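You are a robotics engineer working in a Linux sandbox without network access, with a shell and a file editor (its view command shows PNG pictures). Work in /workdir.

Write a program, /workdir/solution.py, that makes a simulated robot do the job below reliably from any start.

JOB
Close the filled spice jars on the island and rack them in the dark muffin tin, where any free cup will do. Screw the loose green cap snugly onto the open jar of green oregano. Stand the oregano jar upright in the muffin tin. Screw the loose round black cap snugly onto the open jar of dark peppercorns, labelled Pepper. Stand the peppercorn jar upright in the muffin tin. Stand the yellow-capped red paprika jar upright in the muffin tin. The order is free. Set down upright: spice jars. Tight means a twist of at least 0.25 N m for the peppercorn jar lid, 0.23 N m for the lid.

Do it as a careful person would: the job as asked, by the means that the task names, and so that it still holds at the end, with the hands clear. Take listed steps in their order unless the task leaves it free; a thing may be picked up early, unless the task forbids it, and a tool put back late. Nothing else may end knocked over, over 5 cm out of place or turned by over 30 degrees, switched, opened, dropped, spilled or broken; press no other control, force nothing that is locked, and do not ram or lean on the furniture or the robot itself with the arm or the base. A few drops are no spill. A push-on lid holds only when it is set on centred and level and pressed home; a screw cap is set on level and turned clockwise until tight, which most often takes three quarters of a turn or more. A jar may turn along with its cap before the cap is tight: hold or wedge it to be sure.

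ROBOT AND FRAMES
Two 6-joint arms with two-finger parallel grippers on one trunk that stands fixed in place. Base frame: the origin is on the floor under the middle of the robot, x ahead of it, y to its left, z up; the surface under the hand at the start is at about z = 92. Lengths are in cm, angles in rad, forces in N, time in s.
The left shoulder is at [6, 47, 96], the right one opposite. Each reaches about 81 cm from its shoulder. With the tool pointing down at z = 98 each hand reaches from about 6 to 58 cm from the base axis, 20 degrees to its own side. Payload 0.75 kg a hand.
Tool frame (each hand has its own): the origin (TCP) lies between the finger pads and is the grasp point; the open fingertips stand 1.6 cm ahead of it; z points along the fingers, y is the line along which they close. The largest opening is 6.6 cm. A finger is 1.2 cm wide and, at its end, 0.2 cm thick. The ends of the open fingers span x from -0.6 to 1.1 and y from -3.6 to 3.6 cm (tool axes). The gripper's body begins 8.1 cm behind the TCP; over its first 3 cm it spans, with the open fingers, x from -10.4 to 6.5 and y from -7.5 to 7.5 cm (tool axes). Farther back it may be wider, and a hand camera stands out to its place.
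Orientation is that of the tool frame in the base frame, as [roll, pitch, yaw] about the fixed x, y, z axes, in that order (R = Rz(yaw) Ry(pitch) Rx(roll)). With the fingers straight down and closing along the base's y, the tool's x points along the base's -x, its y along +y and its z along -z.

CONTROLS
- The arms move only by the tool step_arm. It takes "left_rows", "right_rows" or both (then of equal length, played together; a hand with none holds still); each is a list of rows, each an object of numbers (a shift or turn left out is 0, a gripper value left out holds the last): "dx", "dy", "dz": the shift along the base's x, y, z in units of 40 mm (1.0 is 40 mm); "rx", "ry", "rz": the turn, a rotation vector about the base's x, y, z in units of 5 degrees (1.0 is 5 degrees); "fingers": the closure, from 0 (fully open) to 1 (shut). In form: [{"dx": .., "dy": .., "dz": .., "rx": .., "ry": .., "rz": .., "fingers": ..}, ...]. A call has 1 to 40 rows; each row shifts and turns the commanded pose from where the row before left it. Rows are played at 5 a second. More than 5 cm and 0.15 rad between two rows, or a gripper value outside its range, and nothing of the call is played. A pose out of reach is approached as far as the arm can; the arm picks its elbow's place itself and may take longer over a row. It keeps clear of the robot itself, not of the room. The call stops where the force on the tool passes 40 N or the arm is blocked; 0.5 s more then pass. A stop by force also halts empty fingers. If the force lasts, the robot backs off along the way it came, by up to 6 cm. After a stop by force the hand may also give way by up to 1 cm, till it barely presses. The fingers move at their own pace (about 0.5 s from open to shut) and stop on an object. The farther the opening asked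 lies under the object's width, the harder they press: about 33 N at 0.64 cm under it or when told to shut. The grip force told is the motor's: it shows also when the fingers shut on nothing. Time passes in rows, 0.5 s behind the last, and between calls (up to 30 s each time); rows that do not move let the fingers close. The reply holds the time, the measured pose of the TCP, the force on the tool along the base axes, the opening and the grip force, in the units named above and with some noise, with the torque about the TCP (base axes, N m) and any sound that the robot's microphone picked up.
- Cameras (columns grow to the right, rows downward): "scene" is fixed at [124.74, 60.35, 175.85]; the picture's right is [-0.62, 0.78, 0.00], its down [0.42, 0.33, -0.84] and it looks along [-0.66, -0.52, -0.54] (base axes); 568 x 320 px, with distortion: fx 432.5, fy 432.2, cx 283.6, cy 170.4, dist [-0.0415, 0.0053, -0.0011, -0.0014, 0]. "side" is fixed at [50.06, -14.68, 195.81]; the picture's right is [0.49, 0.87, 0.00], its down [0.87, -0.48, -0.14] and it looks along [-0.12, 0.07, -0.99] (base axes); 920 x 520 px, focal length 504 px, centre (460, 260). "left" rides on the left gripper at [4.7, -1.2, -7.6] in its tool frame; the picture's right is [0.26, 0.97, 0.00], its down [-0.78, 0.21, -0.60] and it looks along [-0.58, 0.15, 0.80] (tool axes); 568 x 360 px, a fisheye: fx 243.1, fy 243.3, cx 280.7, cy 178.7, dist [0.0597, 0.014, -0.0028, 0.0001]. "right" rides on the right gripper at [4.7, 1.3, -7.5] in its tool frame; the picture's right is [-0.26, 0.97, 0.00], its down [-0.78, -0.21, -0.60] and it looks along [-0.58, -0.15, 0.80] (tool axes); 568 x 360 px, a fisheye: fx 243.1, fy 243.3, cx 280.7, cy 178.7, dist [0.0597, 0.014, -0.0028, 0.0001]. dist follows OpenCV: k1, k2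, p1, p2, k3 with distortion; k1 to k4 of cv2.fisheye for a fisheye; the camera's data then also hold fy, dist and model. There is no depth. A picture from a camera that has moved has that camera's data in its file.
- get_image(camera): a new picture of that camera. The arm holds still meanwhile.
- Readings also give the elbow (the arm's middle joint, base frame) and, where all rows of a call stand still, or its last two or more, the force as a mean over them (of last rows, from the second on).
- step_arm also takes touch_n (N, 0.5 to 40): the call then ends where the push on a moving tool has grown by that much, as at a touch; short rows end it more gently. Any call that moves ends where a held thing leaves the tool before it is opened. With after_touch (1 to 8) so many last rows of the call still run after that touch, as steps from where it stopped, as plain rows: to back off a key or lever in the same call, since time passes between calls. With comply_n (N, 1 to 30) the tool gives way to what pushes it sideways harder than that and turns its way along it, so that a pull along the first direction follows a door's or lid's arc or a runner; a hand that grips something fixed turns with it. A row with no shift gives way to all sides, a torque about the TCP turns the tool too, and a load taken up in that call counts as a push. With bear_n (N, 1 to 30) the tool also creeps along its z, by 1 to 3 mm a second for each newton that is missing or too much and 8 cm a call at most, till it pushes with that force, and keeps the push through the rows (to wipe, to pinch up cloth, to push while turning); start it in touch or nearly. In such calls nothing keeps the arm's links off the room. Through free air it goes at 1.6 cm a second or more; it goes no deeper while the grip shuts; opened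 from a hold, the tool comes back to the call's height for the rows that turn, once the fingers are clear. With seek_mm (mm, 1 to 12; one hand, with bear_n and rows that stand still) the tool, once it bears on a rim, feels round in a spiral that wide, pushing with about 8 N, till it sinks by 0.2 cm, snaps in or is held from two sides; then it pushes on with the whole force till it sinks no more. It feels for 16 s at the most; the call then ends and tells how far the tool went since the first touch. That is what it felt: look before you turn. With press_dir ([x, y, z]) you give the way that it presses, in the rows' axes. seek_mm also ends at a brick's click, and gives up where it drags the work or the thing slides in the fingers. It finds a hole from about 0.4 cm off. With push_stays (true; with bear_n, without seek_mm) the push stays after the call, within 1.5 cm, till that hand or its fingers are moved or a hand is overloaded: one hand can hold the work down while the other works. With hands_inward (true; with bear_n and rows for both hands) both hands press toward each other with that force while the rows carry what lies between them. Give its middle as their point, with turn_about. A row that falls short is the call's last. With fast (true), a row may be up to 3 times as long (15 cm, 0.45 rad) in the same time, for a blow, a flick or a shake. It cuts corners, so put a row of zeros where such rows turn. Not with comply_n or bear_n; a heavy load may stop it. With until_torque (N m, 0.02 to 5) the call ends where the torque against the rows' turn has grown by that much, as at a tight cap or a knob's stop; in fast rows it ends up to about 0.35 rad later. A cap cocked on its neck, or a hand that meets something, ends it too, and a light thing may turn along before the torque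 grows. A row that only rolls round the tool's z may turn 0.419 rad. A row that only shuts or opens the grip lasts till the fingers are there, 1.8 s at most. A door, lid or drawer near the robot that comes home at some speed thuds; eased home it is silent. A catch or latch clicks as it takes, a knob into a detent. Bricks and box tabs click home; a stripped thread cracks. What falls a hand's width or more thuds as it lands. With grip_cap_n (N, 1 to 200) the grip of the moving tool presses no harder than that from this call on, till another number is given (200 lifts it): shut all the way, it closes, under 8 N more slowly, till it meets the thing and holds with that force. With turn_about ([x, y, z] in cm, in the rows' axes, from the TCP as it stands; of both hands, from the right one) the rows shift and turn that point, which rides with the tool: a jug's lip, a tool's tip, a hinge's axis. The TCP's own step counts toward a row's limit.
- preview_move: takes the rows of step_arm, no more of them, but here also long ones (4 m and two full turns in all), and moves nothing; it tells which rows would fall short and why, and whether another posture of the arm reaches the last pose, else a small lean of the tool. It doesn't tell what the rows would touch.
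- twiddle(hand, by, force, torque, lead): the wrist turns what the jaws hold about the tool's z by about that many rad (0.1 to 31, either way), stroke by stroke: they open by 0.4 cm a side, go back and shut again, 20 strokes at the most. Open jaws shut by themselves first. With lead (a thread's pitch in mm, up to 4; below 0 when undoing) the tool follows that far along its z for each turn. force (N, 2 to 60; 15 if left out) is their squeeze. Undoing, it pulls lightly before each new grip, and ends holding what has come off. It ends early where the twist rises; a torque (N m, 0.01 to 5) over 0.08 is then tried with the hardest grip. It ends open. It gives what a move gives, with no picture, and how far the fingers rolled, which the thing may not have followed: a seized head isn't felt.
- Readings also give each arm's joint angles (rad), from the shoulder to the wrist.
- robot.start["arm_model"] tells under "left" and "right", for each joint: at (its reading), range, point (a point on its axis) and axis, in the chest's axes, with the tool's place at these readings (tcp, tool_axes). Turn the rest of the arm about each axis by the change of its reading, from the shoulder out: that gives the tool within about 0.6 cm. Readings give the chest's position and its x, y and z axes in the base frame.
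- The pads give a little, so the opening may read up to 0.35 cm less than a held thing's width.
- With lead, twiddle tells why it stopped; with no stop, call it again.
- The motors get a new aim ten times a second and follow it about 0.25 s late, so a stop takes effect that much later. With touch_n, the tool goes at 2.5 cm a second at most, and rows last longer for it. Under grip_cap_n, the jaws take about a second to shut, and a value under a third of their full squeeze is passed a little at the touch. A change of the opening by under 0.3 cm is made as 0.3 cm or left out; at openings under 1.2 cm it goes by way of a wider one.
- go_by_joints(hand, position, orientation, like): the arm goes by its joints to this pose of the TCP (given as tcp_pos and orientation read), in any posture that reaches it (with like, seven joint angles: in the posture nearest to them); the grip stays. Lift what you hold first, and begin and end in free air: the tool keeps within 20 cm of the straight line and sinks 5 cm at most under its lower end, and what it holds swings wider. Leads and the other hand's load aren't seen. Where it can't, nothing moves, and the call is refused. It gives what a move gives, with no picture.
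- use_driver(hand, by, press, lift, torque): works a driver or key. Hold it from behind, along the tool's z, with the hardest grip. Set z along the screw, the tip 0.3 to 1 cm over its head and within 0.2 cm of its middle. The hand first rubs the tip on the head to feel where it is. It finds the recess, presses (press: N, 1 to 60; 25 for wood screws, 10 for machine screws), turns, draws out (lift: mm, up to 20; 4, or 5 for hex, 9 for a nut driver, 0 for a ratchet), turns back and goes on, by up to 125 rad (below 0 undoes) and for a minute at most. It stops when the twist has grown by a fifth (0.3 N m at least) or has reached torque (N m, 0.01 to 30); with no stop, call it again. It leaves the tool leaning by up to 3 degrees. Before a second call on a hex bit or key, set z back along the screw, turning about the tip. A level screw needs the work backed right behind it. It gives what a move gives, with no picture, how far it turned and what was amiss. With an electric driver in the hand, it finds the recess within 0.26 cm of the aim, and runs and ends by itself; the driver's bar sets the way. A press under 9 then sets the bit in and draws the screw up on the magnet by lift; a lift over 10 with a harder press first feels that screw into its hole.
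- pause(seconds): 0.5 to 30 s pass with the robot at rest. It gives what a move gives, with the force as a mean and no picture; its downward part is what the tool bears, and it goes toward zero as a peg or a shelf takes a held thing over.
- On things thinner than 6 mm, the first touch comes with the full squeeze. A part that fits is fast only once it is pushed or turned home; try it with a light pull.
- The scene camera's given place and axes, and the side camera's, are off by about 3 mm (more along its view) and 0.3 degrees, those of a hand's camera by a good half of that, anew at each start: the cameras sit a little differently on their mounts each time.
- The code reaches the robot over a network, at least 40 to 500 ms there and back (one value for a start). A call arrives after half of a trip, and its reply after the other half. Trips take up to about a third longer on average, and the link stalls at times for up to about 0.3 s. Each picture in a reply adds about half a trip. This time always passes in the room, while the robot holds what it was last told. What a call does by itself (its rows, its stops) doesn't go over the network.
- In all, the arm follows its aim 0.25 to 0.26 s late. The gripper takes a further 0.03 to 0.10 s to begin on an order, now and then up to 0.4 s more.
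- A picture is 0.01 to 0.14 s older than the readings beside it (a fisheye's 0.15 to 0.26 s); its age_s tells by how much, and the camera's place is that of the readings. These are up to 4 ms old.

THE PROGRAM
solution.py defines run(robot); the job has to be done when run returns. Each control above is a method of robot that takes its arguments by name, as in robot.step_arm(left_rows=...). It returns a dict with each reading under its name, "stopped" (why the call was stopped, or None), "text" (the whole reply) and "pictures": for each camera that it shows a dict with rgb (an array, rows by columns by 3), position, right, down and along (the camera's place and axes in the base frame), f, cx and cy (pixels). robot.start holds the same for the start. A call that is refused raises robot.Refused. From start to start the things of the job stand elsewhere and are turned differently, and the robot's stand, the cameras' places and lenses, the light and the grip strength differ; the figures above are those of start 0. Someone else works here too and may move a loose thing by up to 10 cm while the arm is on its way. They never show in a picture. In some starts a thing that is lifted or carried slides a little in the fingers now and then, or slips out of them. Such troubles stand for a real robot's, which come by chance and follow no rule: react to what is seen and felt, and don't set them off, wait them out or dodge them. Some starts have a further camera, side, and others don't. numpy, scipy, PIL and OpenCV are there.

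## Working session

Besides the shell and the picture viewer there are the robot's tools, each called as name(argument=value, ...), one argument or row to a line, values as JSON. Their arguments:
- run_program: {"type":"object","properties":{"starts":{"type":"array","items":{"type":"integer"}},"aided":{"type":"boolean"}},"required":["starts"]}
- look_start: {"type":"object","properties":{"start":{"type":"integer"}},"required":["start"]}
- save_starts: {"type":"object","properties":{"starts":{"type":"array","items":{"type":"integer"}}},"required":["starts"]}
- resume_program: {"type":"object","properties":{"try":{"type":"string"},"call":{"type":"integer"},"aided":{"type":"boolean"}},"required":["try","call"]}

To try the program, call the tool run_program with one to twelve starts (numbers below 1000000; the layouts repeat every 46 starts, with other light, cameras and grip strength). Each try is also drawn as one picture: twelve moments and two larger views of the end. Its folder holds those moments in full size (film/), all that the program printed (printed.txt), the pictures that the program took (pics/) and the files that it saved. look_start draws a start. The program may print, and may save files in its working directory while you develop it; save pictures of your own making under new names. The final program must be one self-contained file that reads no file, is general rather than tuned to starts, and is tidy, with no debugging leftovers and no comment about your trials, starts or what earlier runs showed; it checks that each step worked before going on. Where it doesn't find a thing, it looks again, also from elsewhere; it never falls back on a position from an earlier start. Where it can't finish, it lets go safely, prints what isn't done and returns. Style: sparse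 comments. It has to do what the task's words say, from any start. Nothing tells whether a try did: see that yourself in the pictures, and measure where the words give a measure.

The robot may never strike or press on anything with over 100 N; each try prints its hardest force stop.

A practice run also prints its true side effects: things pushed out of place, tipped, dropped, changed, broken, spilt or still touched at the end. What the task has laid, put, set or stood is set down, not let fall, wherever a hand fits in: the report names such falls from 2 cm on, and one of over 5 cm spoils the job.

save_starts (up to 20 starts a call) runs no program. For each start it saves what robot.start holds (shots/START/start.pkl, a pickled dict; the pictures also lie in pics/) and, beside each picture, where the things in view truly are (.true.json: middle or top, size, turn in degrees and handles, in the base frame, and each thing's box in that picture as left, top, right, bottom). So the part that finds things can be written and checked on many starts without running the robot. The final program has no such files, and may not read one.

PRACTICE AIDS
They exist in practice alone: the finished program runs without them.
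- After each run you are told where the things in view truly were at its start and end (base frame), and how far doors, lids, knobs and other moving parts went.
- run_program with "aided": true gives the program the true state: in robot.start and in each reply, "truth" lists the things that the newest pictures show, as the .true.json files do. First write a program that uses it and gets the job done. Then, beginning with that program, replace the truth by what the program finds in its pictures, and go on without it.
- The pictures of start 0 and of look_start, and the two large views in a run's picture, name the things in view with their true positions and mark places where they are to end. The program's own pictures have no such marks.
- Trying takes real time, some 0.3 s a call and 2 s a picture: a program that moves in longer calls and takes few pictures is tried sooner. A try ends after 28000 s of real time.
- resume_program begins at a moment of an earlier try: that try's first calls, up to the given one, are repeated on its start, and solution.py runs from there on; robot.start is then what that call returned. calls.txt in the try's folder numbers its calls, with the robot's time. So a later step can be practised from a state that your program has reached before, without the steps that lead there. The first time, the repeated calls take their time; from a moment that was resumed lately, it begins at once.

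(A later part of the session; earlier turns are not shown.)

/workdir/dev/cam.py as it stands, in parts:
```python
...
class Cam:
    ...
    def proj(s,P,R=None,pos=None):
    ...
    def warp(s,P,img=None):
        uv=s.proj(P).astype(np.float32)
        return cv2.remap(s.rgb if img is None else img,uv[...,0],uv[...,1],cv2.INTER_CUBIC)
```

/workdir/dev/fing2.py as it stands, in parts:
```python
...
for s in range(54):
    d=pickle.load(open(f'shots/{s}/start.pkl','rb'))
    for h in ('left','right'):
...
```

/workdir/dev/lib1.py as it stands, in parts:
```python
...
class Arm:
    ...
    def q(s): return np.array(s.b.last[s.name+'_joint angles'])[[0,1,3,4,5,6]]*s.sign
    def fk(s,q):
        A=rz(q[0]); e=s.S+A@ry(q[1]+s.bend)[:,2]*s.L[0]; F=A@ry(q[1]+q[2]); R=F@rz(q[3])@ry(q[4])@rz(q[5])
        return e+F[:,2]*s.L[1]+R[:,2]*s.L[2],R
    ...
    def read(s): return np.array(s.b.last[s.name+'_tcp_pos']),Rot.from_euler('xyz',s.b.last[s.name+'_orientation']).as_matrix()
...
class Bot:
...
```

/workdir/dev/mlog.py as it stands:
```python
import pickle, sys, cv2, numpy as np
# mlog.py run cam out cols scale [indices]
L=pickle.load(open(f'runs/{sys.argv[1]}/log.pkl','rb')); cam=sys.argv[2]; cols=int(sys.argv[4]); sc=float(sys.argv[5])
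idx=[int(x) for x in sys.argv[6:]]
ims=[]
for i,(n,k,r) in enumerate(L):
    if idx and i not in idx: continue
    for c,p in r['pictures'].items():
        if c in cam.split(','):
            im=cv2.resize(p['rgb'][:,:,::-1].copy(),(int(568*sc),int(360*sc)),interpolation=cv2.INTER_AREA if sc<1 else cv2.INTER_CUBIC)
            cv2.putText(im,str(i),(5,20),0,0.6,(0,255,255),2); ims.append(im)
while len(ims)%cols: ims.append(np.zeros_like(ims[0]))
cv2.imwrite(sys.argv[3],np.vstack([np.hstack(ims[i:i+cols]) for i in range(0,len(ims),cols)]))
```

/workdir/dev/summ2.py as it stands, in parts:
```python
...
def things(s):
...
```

View /tmp/m1.png

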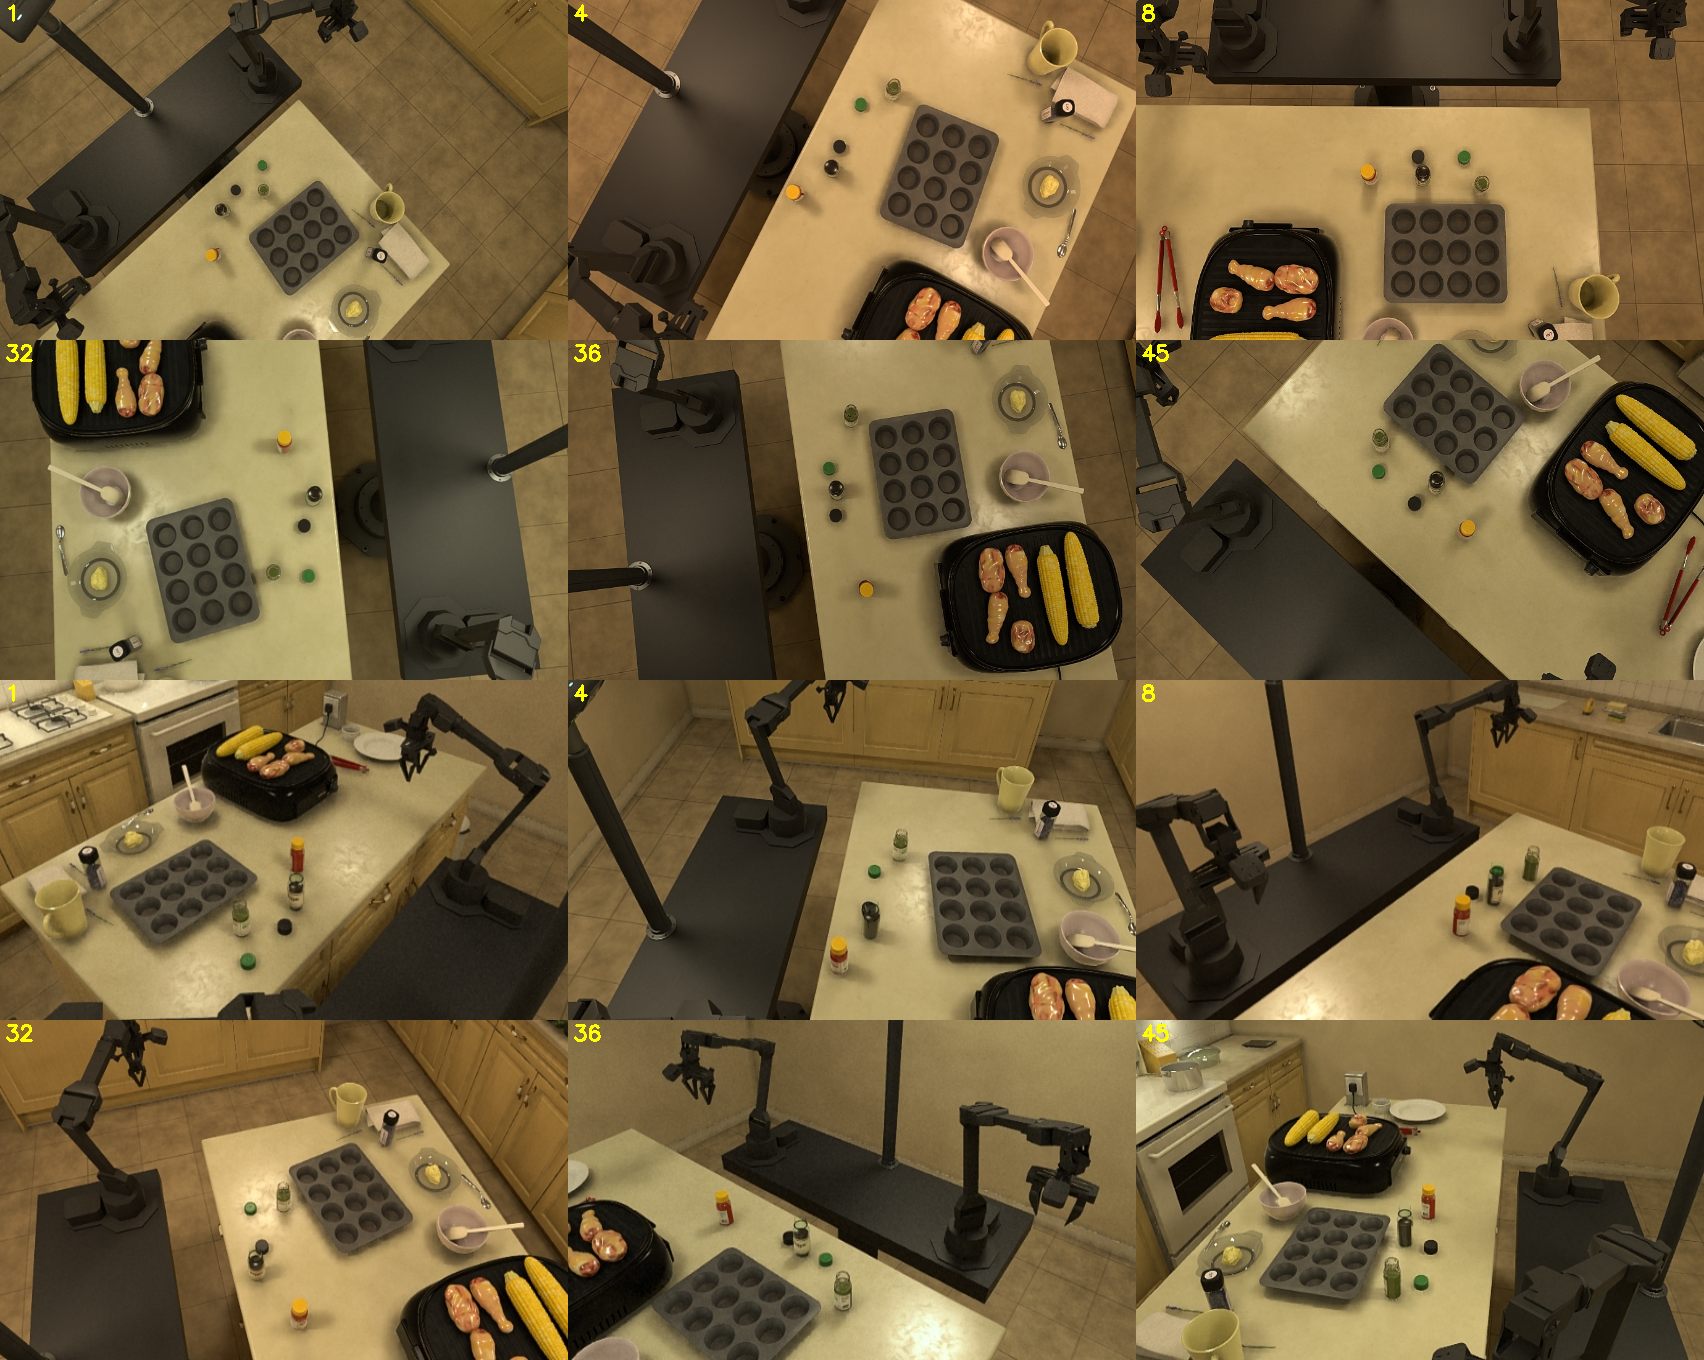

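```bash
cd /workdir; python - <<'E'
import pickle
for r in ['006_start0','009_start0','008_start0']:
    L=pickle.load(open(f'runs/{r}/log.pkl','rb'))
    print(r,[(i,list(l[2]['pictures'])[0][0]) for i,l in enumerate(L) if l[2]['pictures']])
E
python dev/mlog.py 006_start0 left /tmp/m3.png 3 1.0
```

```text
006_start0 [(0, 's'), (5, 'l'), (12, 'l'), (19, 'l'), (26, 'l'), (28, 'l'), (29, 's'), (33, 'l'), (34, 's'), (39, 'l'), (40, 's'), (49, 'l'), (50, 's'), (56, 'l'), (57, 's')]
009_start0 [(0, 's'), (11, 's'), (14, 's'), (17, 's'), (20, 's'), (23, 's'), (26, 's'), (36, 's'), (39, 's'), (42, 's'), (45, 's'), (48, 's'), (51, 's'), (63, 's'), (66, 's'), (69, 's'), (72, 's'), (75, 's'), (76, 'l')]
008_start0 [(0, 's'), (3, 's'), (6, 's'), (9, 's'), (12, 's'), (15, 's'), (18, 's'), (21, 's'), (22, 'l'), (25, 's'), (28, 's'), (31, 's'), (34, 's'), (37, 's'), (40, 's'), (43, 's'), (44, 'l')]
```

View /tmp/m3.png

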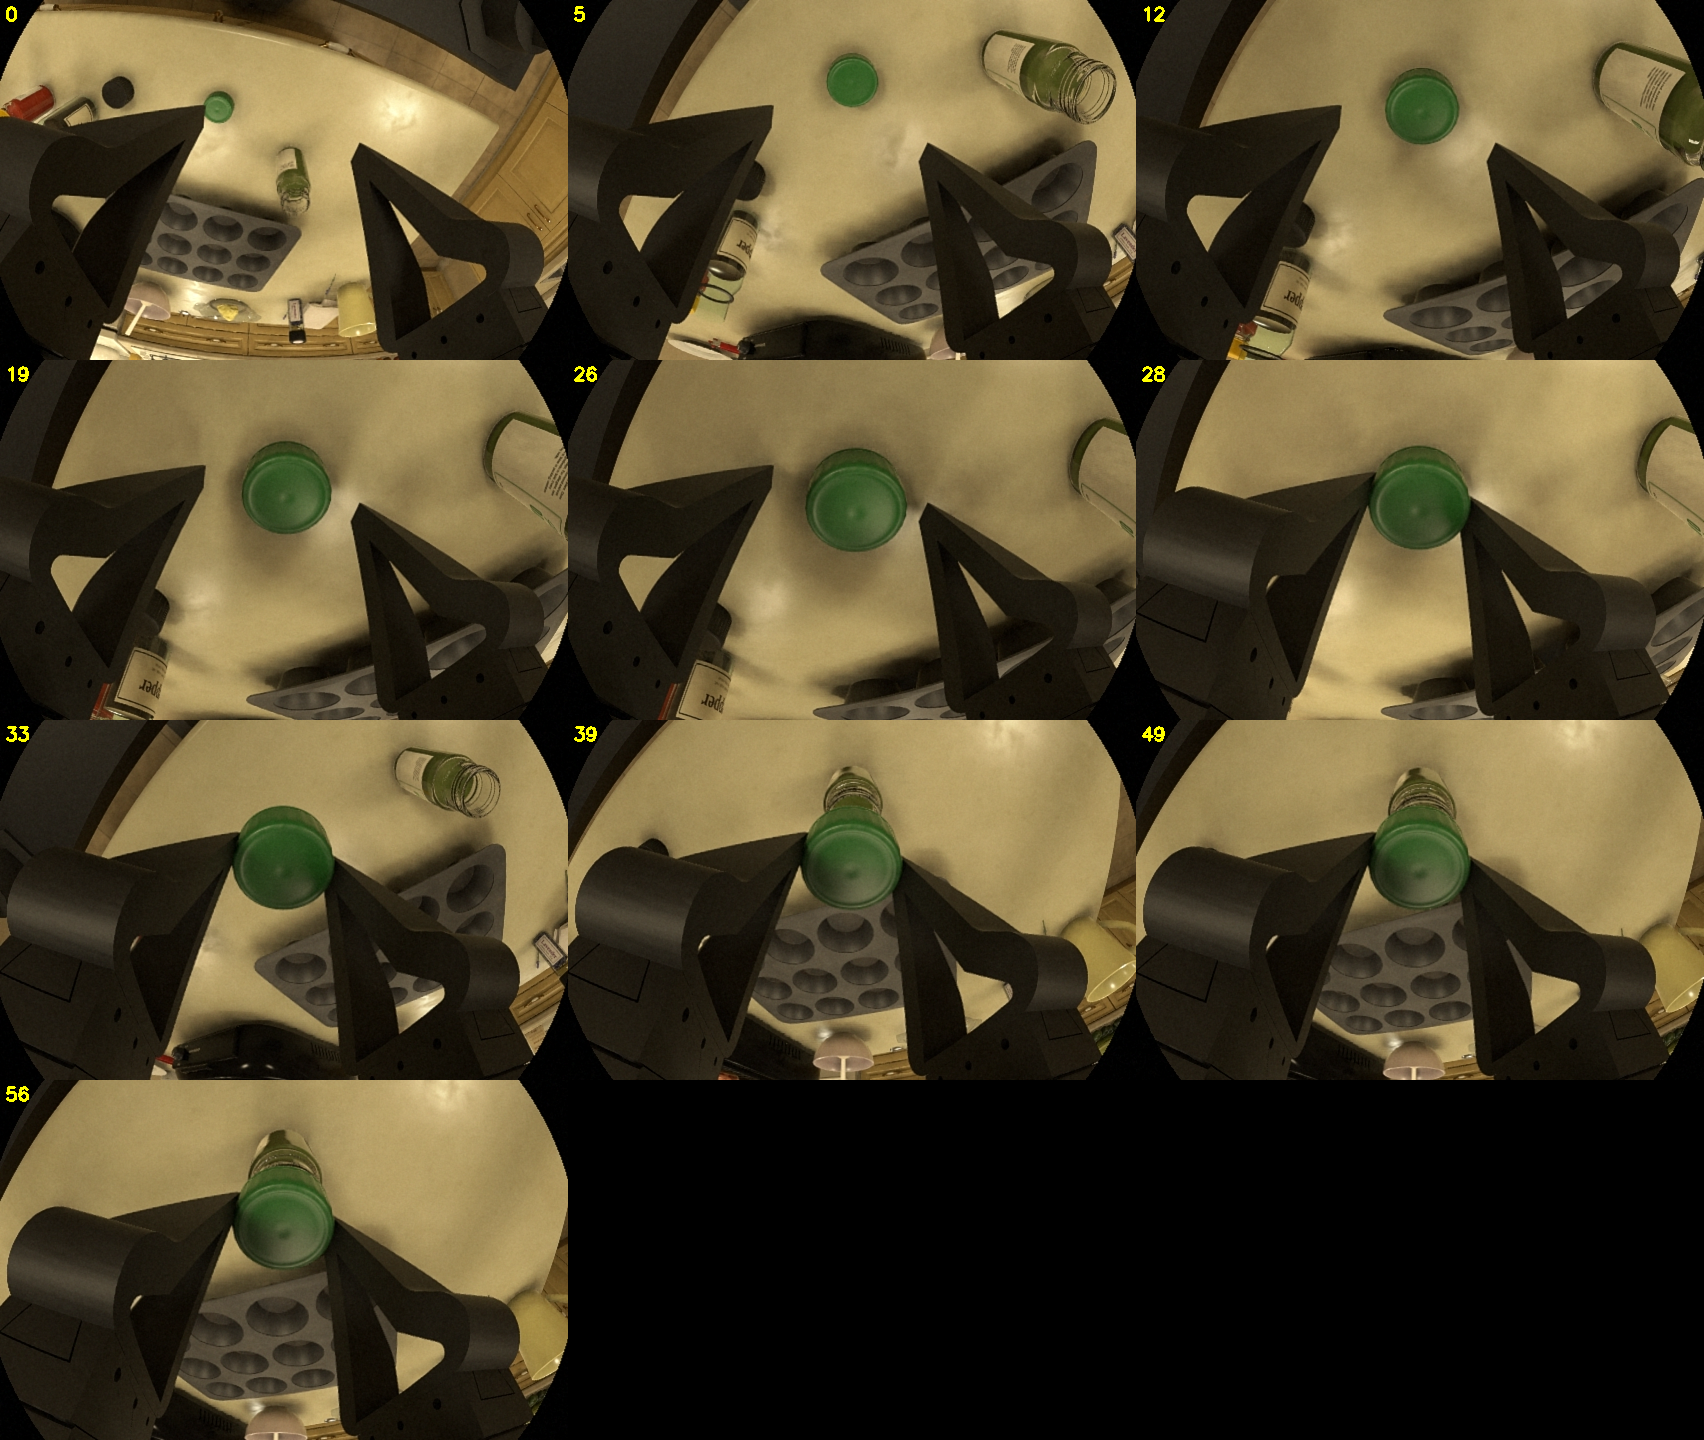

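```bash
mkdir -p /workdir/dev/src; cd /workdir; cat > dev/src/1_base.py <<'E'
"""Caps the two open spice jars and racks all three jars in the muffin tin. Lengths in cm, angles in rad."""
import itertools
from dataclasses import dataclass

import cv2
import numpy as np
from scipy import ndimage
from scipy.optimize import least_squares
from scipy.spatial.transform import Rotation

DEG = np.pi / 180
UP = np.array([0, 0, 1.])
TABLE = 92.0


class Trouble(Exception):
    """A step did not work out."""


def rot(v):
    return Rotation.from_rotvec(v).as_matrix()


def rotvec(R):
    return Rotation.from_matrix(R).as_rotvec()


def rz(a):
    c, s = np.cos(a), np.sin(a)
    return np.array([[c, -s, 0], [s, c, 0], [0, 0, 1]])


def ry(a):
    c, s = np.cos(a), np.sin(a)
    return np.array([[c, 0, s], [0, 1, 0], [-s, 0, c]])


def wrap(a):
    return (a + np.pi) % (2 * np.pi) - np.pi


def norm(v):
    return np.linalg.norm(v, axis=-1)


def unit(v):
    return v / (norm(v)[..., None] + 1e-12)


def at(xy, z):
    return np.array([xy[0], xy[1], z], float)


def circle(n):
    a = np.arange(n) * 2 * np.pi / n
    return np.stack([np.cos(a), np.sin(a), 0 * a], 1)


def aim(heading, pitch, roll=0.0):
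    """Tool axes for fingers that point along the heading, pitched below the horizon."""
    return rz(heading) @ ry(np.pi / 2 + pitch) @ rz(roll)


def sample(image, uv):
    uv = np.asarray(uv, np.float32)
    flat = uv.reshape(-1, uv.shape[-2], 2)
    out = cv2.remap(image, flat, None, cv2.INTER_LINEAR, borderMode=cv2.BORDER_REPLICATE)
    return out.reshape(uv.shape[:-1] + image.shape[2:])


E
cat > dev/t_mask.py <<'E'
import sys; sys.path.insert(0,'dev')
from cam import *; import pickle
L=pickle.load(open('runs/006_start0/log.pkl','rb'))
ims=[]
def parts(o):
    out=[]
    for s in (-1,1):
        for pts in ([(-.2,0,1.65),(.95,0,1.65),(.95,.25,1.65),(-.2,.25,1.65),(-1.5,0,-5),(2.9,0,-5),(2.9,3.3,-4.6),(-1.5,3.3,-4.6)],
                    [(x,y,z) for x in (-2.2,2.9) for y in (0,3.5) for z in (-4.6,-10)]):
            P=np.array(pts,float); P[:,1]=s*(P[:,1]+o/2); out.append(P)
    return out
for i,h,LL in ((5,'left',L),(39,'left',L),(0,'right',L)):
    r=LL[i][2]; st=LL[i][1].get('state',r); c=Cam(r['pictures'][h]); R=Rot.from_euler('xyz',st[h+'_orientation']).as_matrix(); p=np.array(st[h+'_tcp_pos'])
    im=np.clip(c.rgb[:,:,::-1]**.6*9,0,255).astype(np.uint8).copy(); im=cv2.resize(im,None,fx=1.6,fy=1.6)
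    for P in parts(st[h+'_opening']):
        t=np.linspace(0,1,8)[:,None,None,None]; Q=(P[None,:,None]*t+P[None,None]*(1-t)).reshape(-1,3)
        uv=c.proj(Q@R.T+p); hull=cv2.convexHull((uv*1.6).astype(np.int32)); cv2.polylines(im,[hull],True,(0,0,255),1)
    cv2.circle(im,(int(c.c[0]*1.6),int(c.c[1]*1.6)),int(275*1.6),(255,0,0),1)
    ims.append(im)
cv2.imwrite('/tmp/m1.png',np.vstack([np.hstack(ims[:2]),np.hstack([ims[2],ims[2]*0])]))
E
python dev/t_mask.py
```

```text
(no output)
```

View /tmp/m1.png

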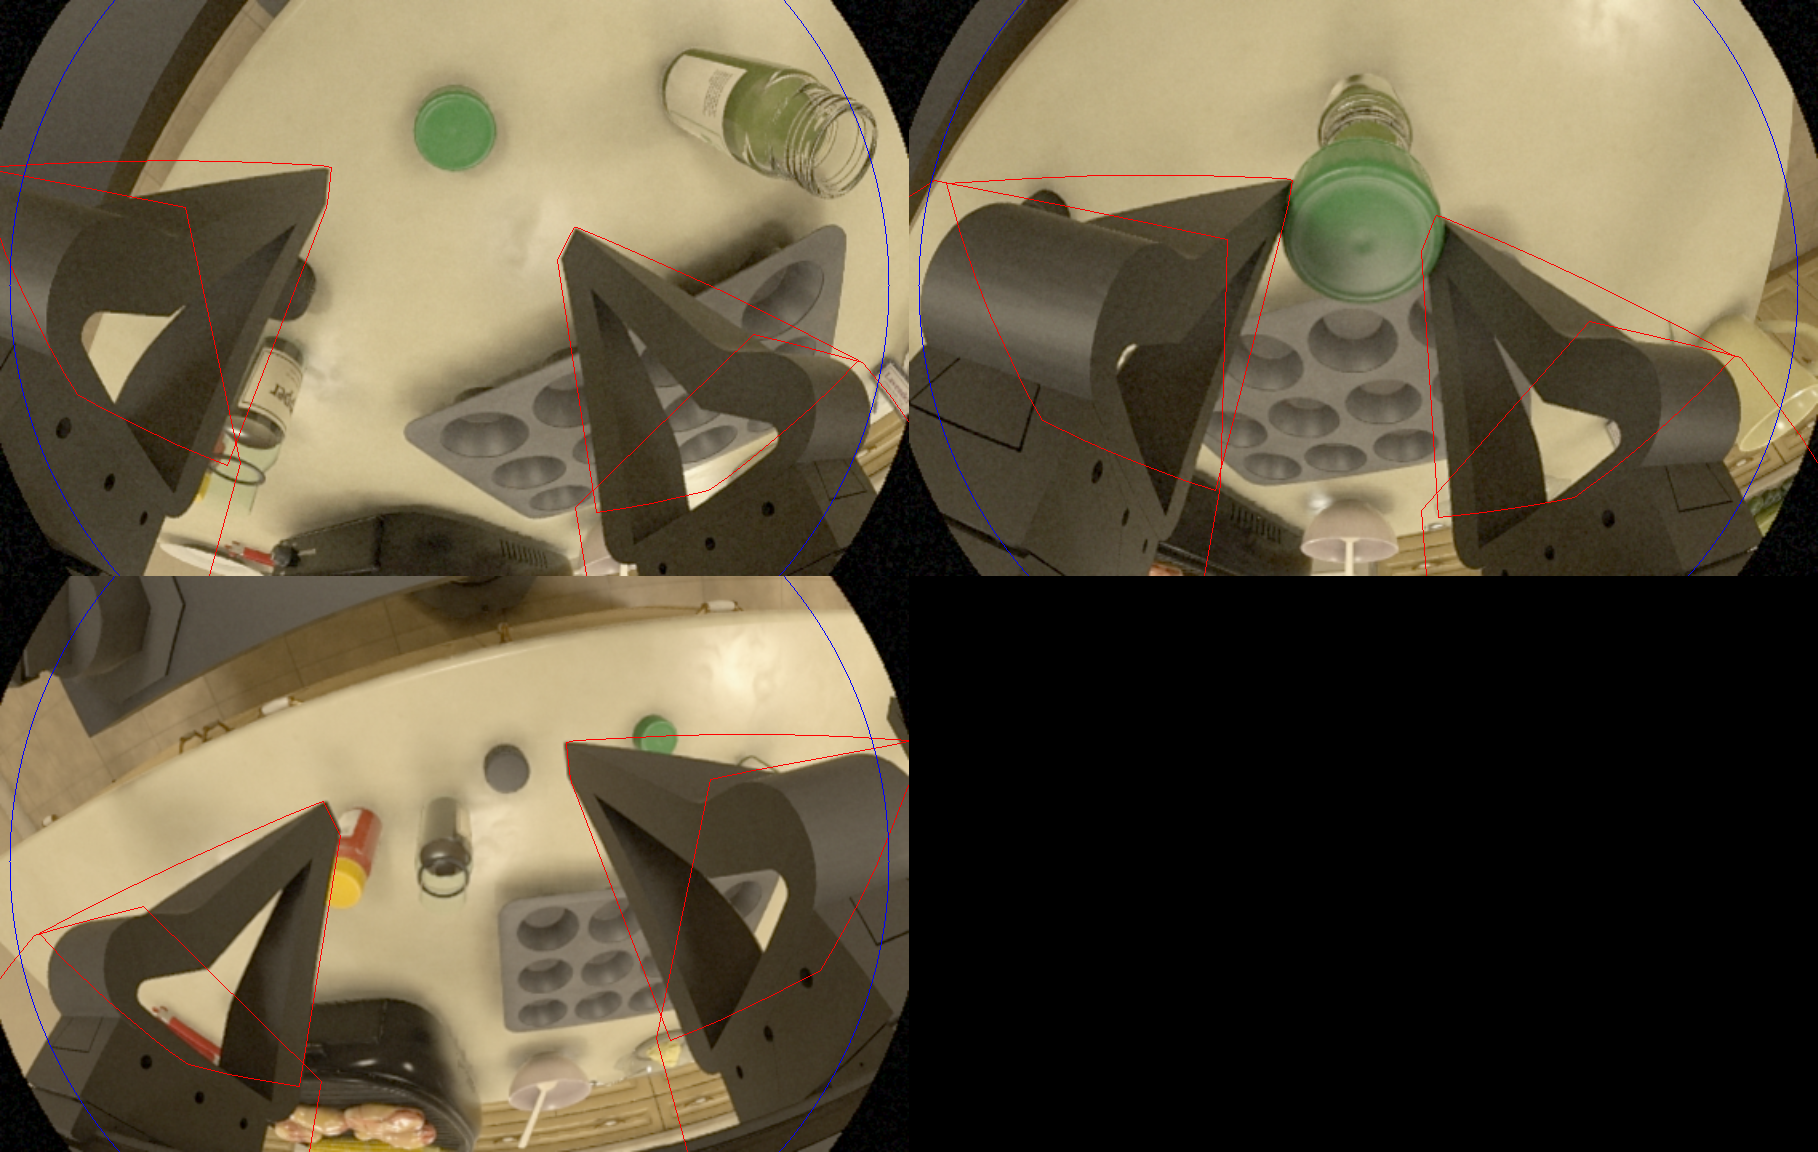

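```bash
cd /workdir; cat > /tmp/t1.py <<'E'
import sys; sys.path.insert(0,'dev')
from lib1 import *; from cam import Cam
L=pickle.load(open('runs/005_start0/log.pkl','rb'))
class R_: start=L[0][2]
b=Bot(R_)
for h,a in (('left',b.L),('right',b.R)):
    A=[];B=[];C=[];E=[]
    for n,k,r in L[1:]:
        if h in r['pictures']:
            b.last=k['state']; c=Cam(r['pictures'][h]); p,R=a.read(); p1,R1=a.fk(a.q())
            A.append(R.T@c.R); B.append(R1.T@c.R); C.append(p1-p); E.append((c.pos-p)@R1)
    for M in (A,B):
        m=Rot.from_matrix(M).mean(); print(h,(m.inv()*Rot.from_matrix(M)).as_rotvec().std(0)*1000, m.as_rotvec())
    print(np.mean(C,0),np.std(C,0),np.mean(E,0),np.std(E,0), a.L,a.S,a.bend)
print(L[0][2]['arm_model']['left']); print(L[5][2]['text']); print({k:v for k,v in L[0][2]['pictures']['left'].items() if k!='rgb'})
E
python /tmp/t1.py
cat > /tmp/t2.py <<'E'
import sys; sys.path.insert(0,'dev')
from cam import *; import pickle; from summ2 import things
import matplotlib; matplotlib.use('Agg'); import matplotlib.pyplot as plt
pts={k:[] for k in ['grn','blk','yel','red','oreL','oreM','oreH','pepL','pepM','pepH','tin','ring']}
for s in range(54):
    d=pickle.load(open(f'shots/{s}/start.pkl','rb')); o=things(s)
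    for cam in ('scene','side'):
        c=Cam(d['pictures'][cam]); im=np.log(c.rgb.astype(np.float32)+6); f=np.dstack([im[...,0]-im[...,1],im[...,2]-im[...,1],im[...,1]])
        t=o['tin']; X,Y=np.meshgrid(np.linspace(-26,-16,8)+t['centre'][0],np.linspace(-20,20,20)+t['centre'][1]); G=np.dstack([X,Y,X*0+92])
        w=c.warp(G,f).reshape(-1,3); ref=np.median(w[w[:,2]>np.median(w[:,2])],0)
        def add(k,n,z):
            if n in o:
                P=np.array([[[*o[n]['centre'][:2],z]]]); uv=c.proj(P)[0,0]
                if 0<uv[0]<c.w and 0<uv[1]<c.h: pts[k].append(c.warp(P,f)[0,0]-ref)
        add('grn','grn',93.5);add('blk','blk',93.8);add('yel','pap',101.8);add('red','pap',97);add('oreL','ore',94);add('oreM','ore',97);add('oreH','ore',99);add('pepL','pep',94);add('pepM','pep',97);add('pepH','pep',100);add('tin','tin',95.3)
        pts['ring']+=list(w[::15]-ref)
fig,ax=plt.subplots(1,2,figsize=(18,8))
for k,v in pts.items():
    v=np.array(v); print(k,len(v),np.median(v,0).round(2)); ax[0].scatter(v[:,0],v[:,1],s=12,label=k,marker='x' if k in('tin','ring') else 'o'); ax[1].scatter(v[:,0],v[:,2],s=12,marker='x' if k in('tin','ring') else 'o')
ax[0].legend(); ax[0].grid(); ax[1].grid(); plt.tight_layout(); plt.savefig('/tmp/m1.png',dpi=85)
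E
python /tmp/t2.py
```

```text
left [0.76 0.77 0.48] [-0.54 -0.42  1.26]
left [0.87 0.78 0.71] [-0.54 -0.42  1.26]
[-0.    0.   -0.01] [0.02 0.02 0.03] [ 4.78 -1.19 -7.49] [0.05 0.03 0.04] [np.float64(30.58363941717859), np.float64(29.999434994679486), np.float64(19.98159403050718)] [ 6. 47. 96.] 0.1959840275393961
right [1.1  0.85 0.59] [-0.45 -0.58  1.76]
right [1.24 0.71 0.67] [-0.45 -0.58  1.76]
[ 0.   -0.01 -0.  ] [0.03 0.03 0.03] [ 4.69  1.28 -7.58] [0.03 0.02 0.04] [np.float64(30.587868510244384), np.float64(29.997474893730637), np.float64(19.971775083852716)] [  6. -47.  96.] 0.19599995615195714
{'at': [1.0465, 0.31346, 0.0, 0.84003, 0.00122, 2.00119, 1.0451], 'range': [[-3.05433, 3.05433], [-1.81514, 1.22173], [0.0, 0.0], [0.03491, 3.10669], [-3.05433, 3.05433], [-1.8326, 2.19911], [-3.05433, 3.05433]], 'point': [[6.0, 47.0, -4.8], [6.0, 47.0, 0.0], [6.0, 47.0, 0.0], [13.47, 34.09, 26.7], [22.62, 18.26, 34.81], [27.2, 10.35, 38.86], [27.12, 10.46, 28.38]], 'axis': [[0.0, 0.0, -1.0], [0.8656, 0.5007, 0.0], [0.0, 0.0, 0.0], [0.8656, 0.5007, 0.0], [-0.4577, 0.7914, -0.4052], [0.8659, 0.5002, -0.0012], [0.0076, -0.0107, 0.9999]], 'slides': [False, False, False, False, False, False, False], 'tcp': [27.06, 10.56, 18.88], 'tool_axes': [[-1.0, 0.001, 0.0068], [0.0011, 0.9999, 0.0107], [-0.0068, 0.0107, -0.9999]]}
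taken
{'position': array([ 22.37,   9.32, 122.38]), 'right': array([-0.25,  0.97,  0.01]), 'down': array([0.78, 0.2 , 0.59]), 'along': array([ 0.57,  0.16, -0.8 ]), 'f': 243.1, 'cx': 280.7, 'cy': 178.7, 'fy': 243.3, 'dist': array([ 0.06,  0.01, -0.  ,  0.  ]), 'model': 'fisheye', 'age_s': 0.25}Traceback (most recent call last):
  File "/tmp/t2.py", line 3, in <module>
    import matplotlib; matplotlib.use('Agg'); import matplotlib.pyplot as plt
    ^^^^^^^^^^^^^^^^^
ModuleNotFoundError: No module named 'matplotlib'
```

```bash
cd /workdir; cat > dev/plot.py <<'E'
import cv2, numpy as np
COL=[(0,160,0),(0,0,0),(0,200,220),(0,0,255),(120,220,120),(60,200,160),(180,255,120),(200,120,120),(255,0,0),(255,160,0),(200,0,200),(150,150,150),(0,100,255),(100,0,100)]
def scatter(sets,i,j,xr,yr,W=800,H=700):
    im=np.full((H,W,3),255,np.uint8); X=lambda x:int((x-xr[0])/(xr[1]-xr[0])*W); Y=lambda y:int(H-(y-yr[0])/(yr[1]-yr[0])*H)
    for g in np.arange(-3,3.1,.5):
        cv2.line(im,(X(g),0),(X(g),H),(225,225,225)); cv2.line(im,(0,Y(g)),(W,Y(g)),(225,225,225)); cv2.putText(im,'%g'%g,(X(g),H-4),0,.4,(0,0,0)); cv2.putText(im,'%g'%g,(2,Y(g)),0,.4,(0,0,0))
    for n,(k,v) in enumerate(sets.items()):
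        for p in v: cv2.circle(im,(X(p[i]),Y(p[j])),2,COL[n],-1)
        cv2.putText(im,k,(W-70,15+16*n),0,.5,COL[n],2)
    return im
E
sed -i '/matplotlib/d;/^fig,ax/,$d' /tmp/t2.py; cat >> /tmp/t2.py <<'E'
from plot import *
for k,v in pts.items(): print(k,len(v),np.median(v,0).round(2))
cv2.imwrite('/tmp/m1.png',np.hstack([scatter(pts,0,1,(-1.3,1.5),(-1.5,.8)),scatter(pts,0,2,(-1.3,1.5),(-2,.5))]))
E
python /tmp/t2.py
```

```text
grn 96 [-0.57 -0.38 -0.47]
blk 96 [-0.    0.12 -1.38]
yel 108 [ 0.18 -1.24 -0.06]
red 108 [ 0.55 -0.41 -1.13]
oreL 108 [-0.03 -0.1  -0.43]
oreM 108 [-0.09 -0.42 -0.72]
oreH 108 [-0.1  -0.41 -0.69]
pepL 108 [ 0.04 -0.07 -1.06]
pepM 108 [ 0.06 -0.11 -1.28]
pepH 108 [ 0.07 -0.06 -1.4 ]
tin 108 [-0.02  0.17 -0.78]
ring 1188 [ 0.   -0.01 -0.05]
```

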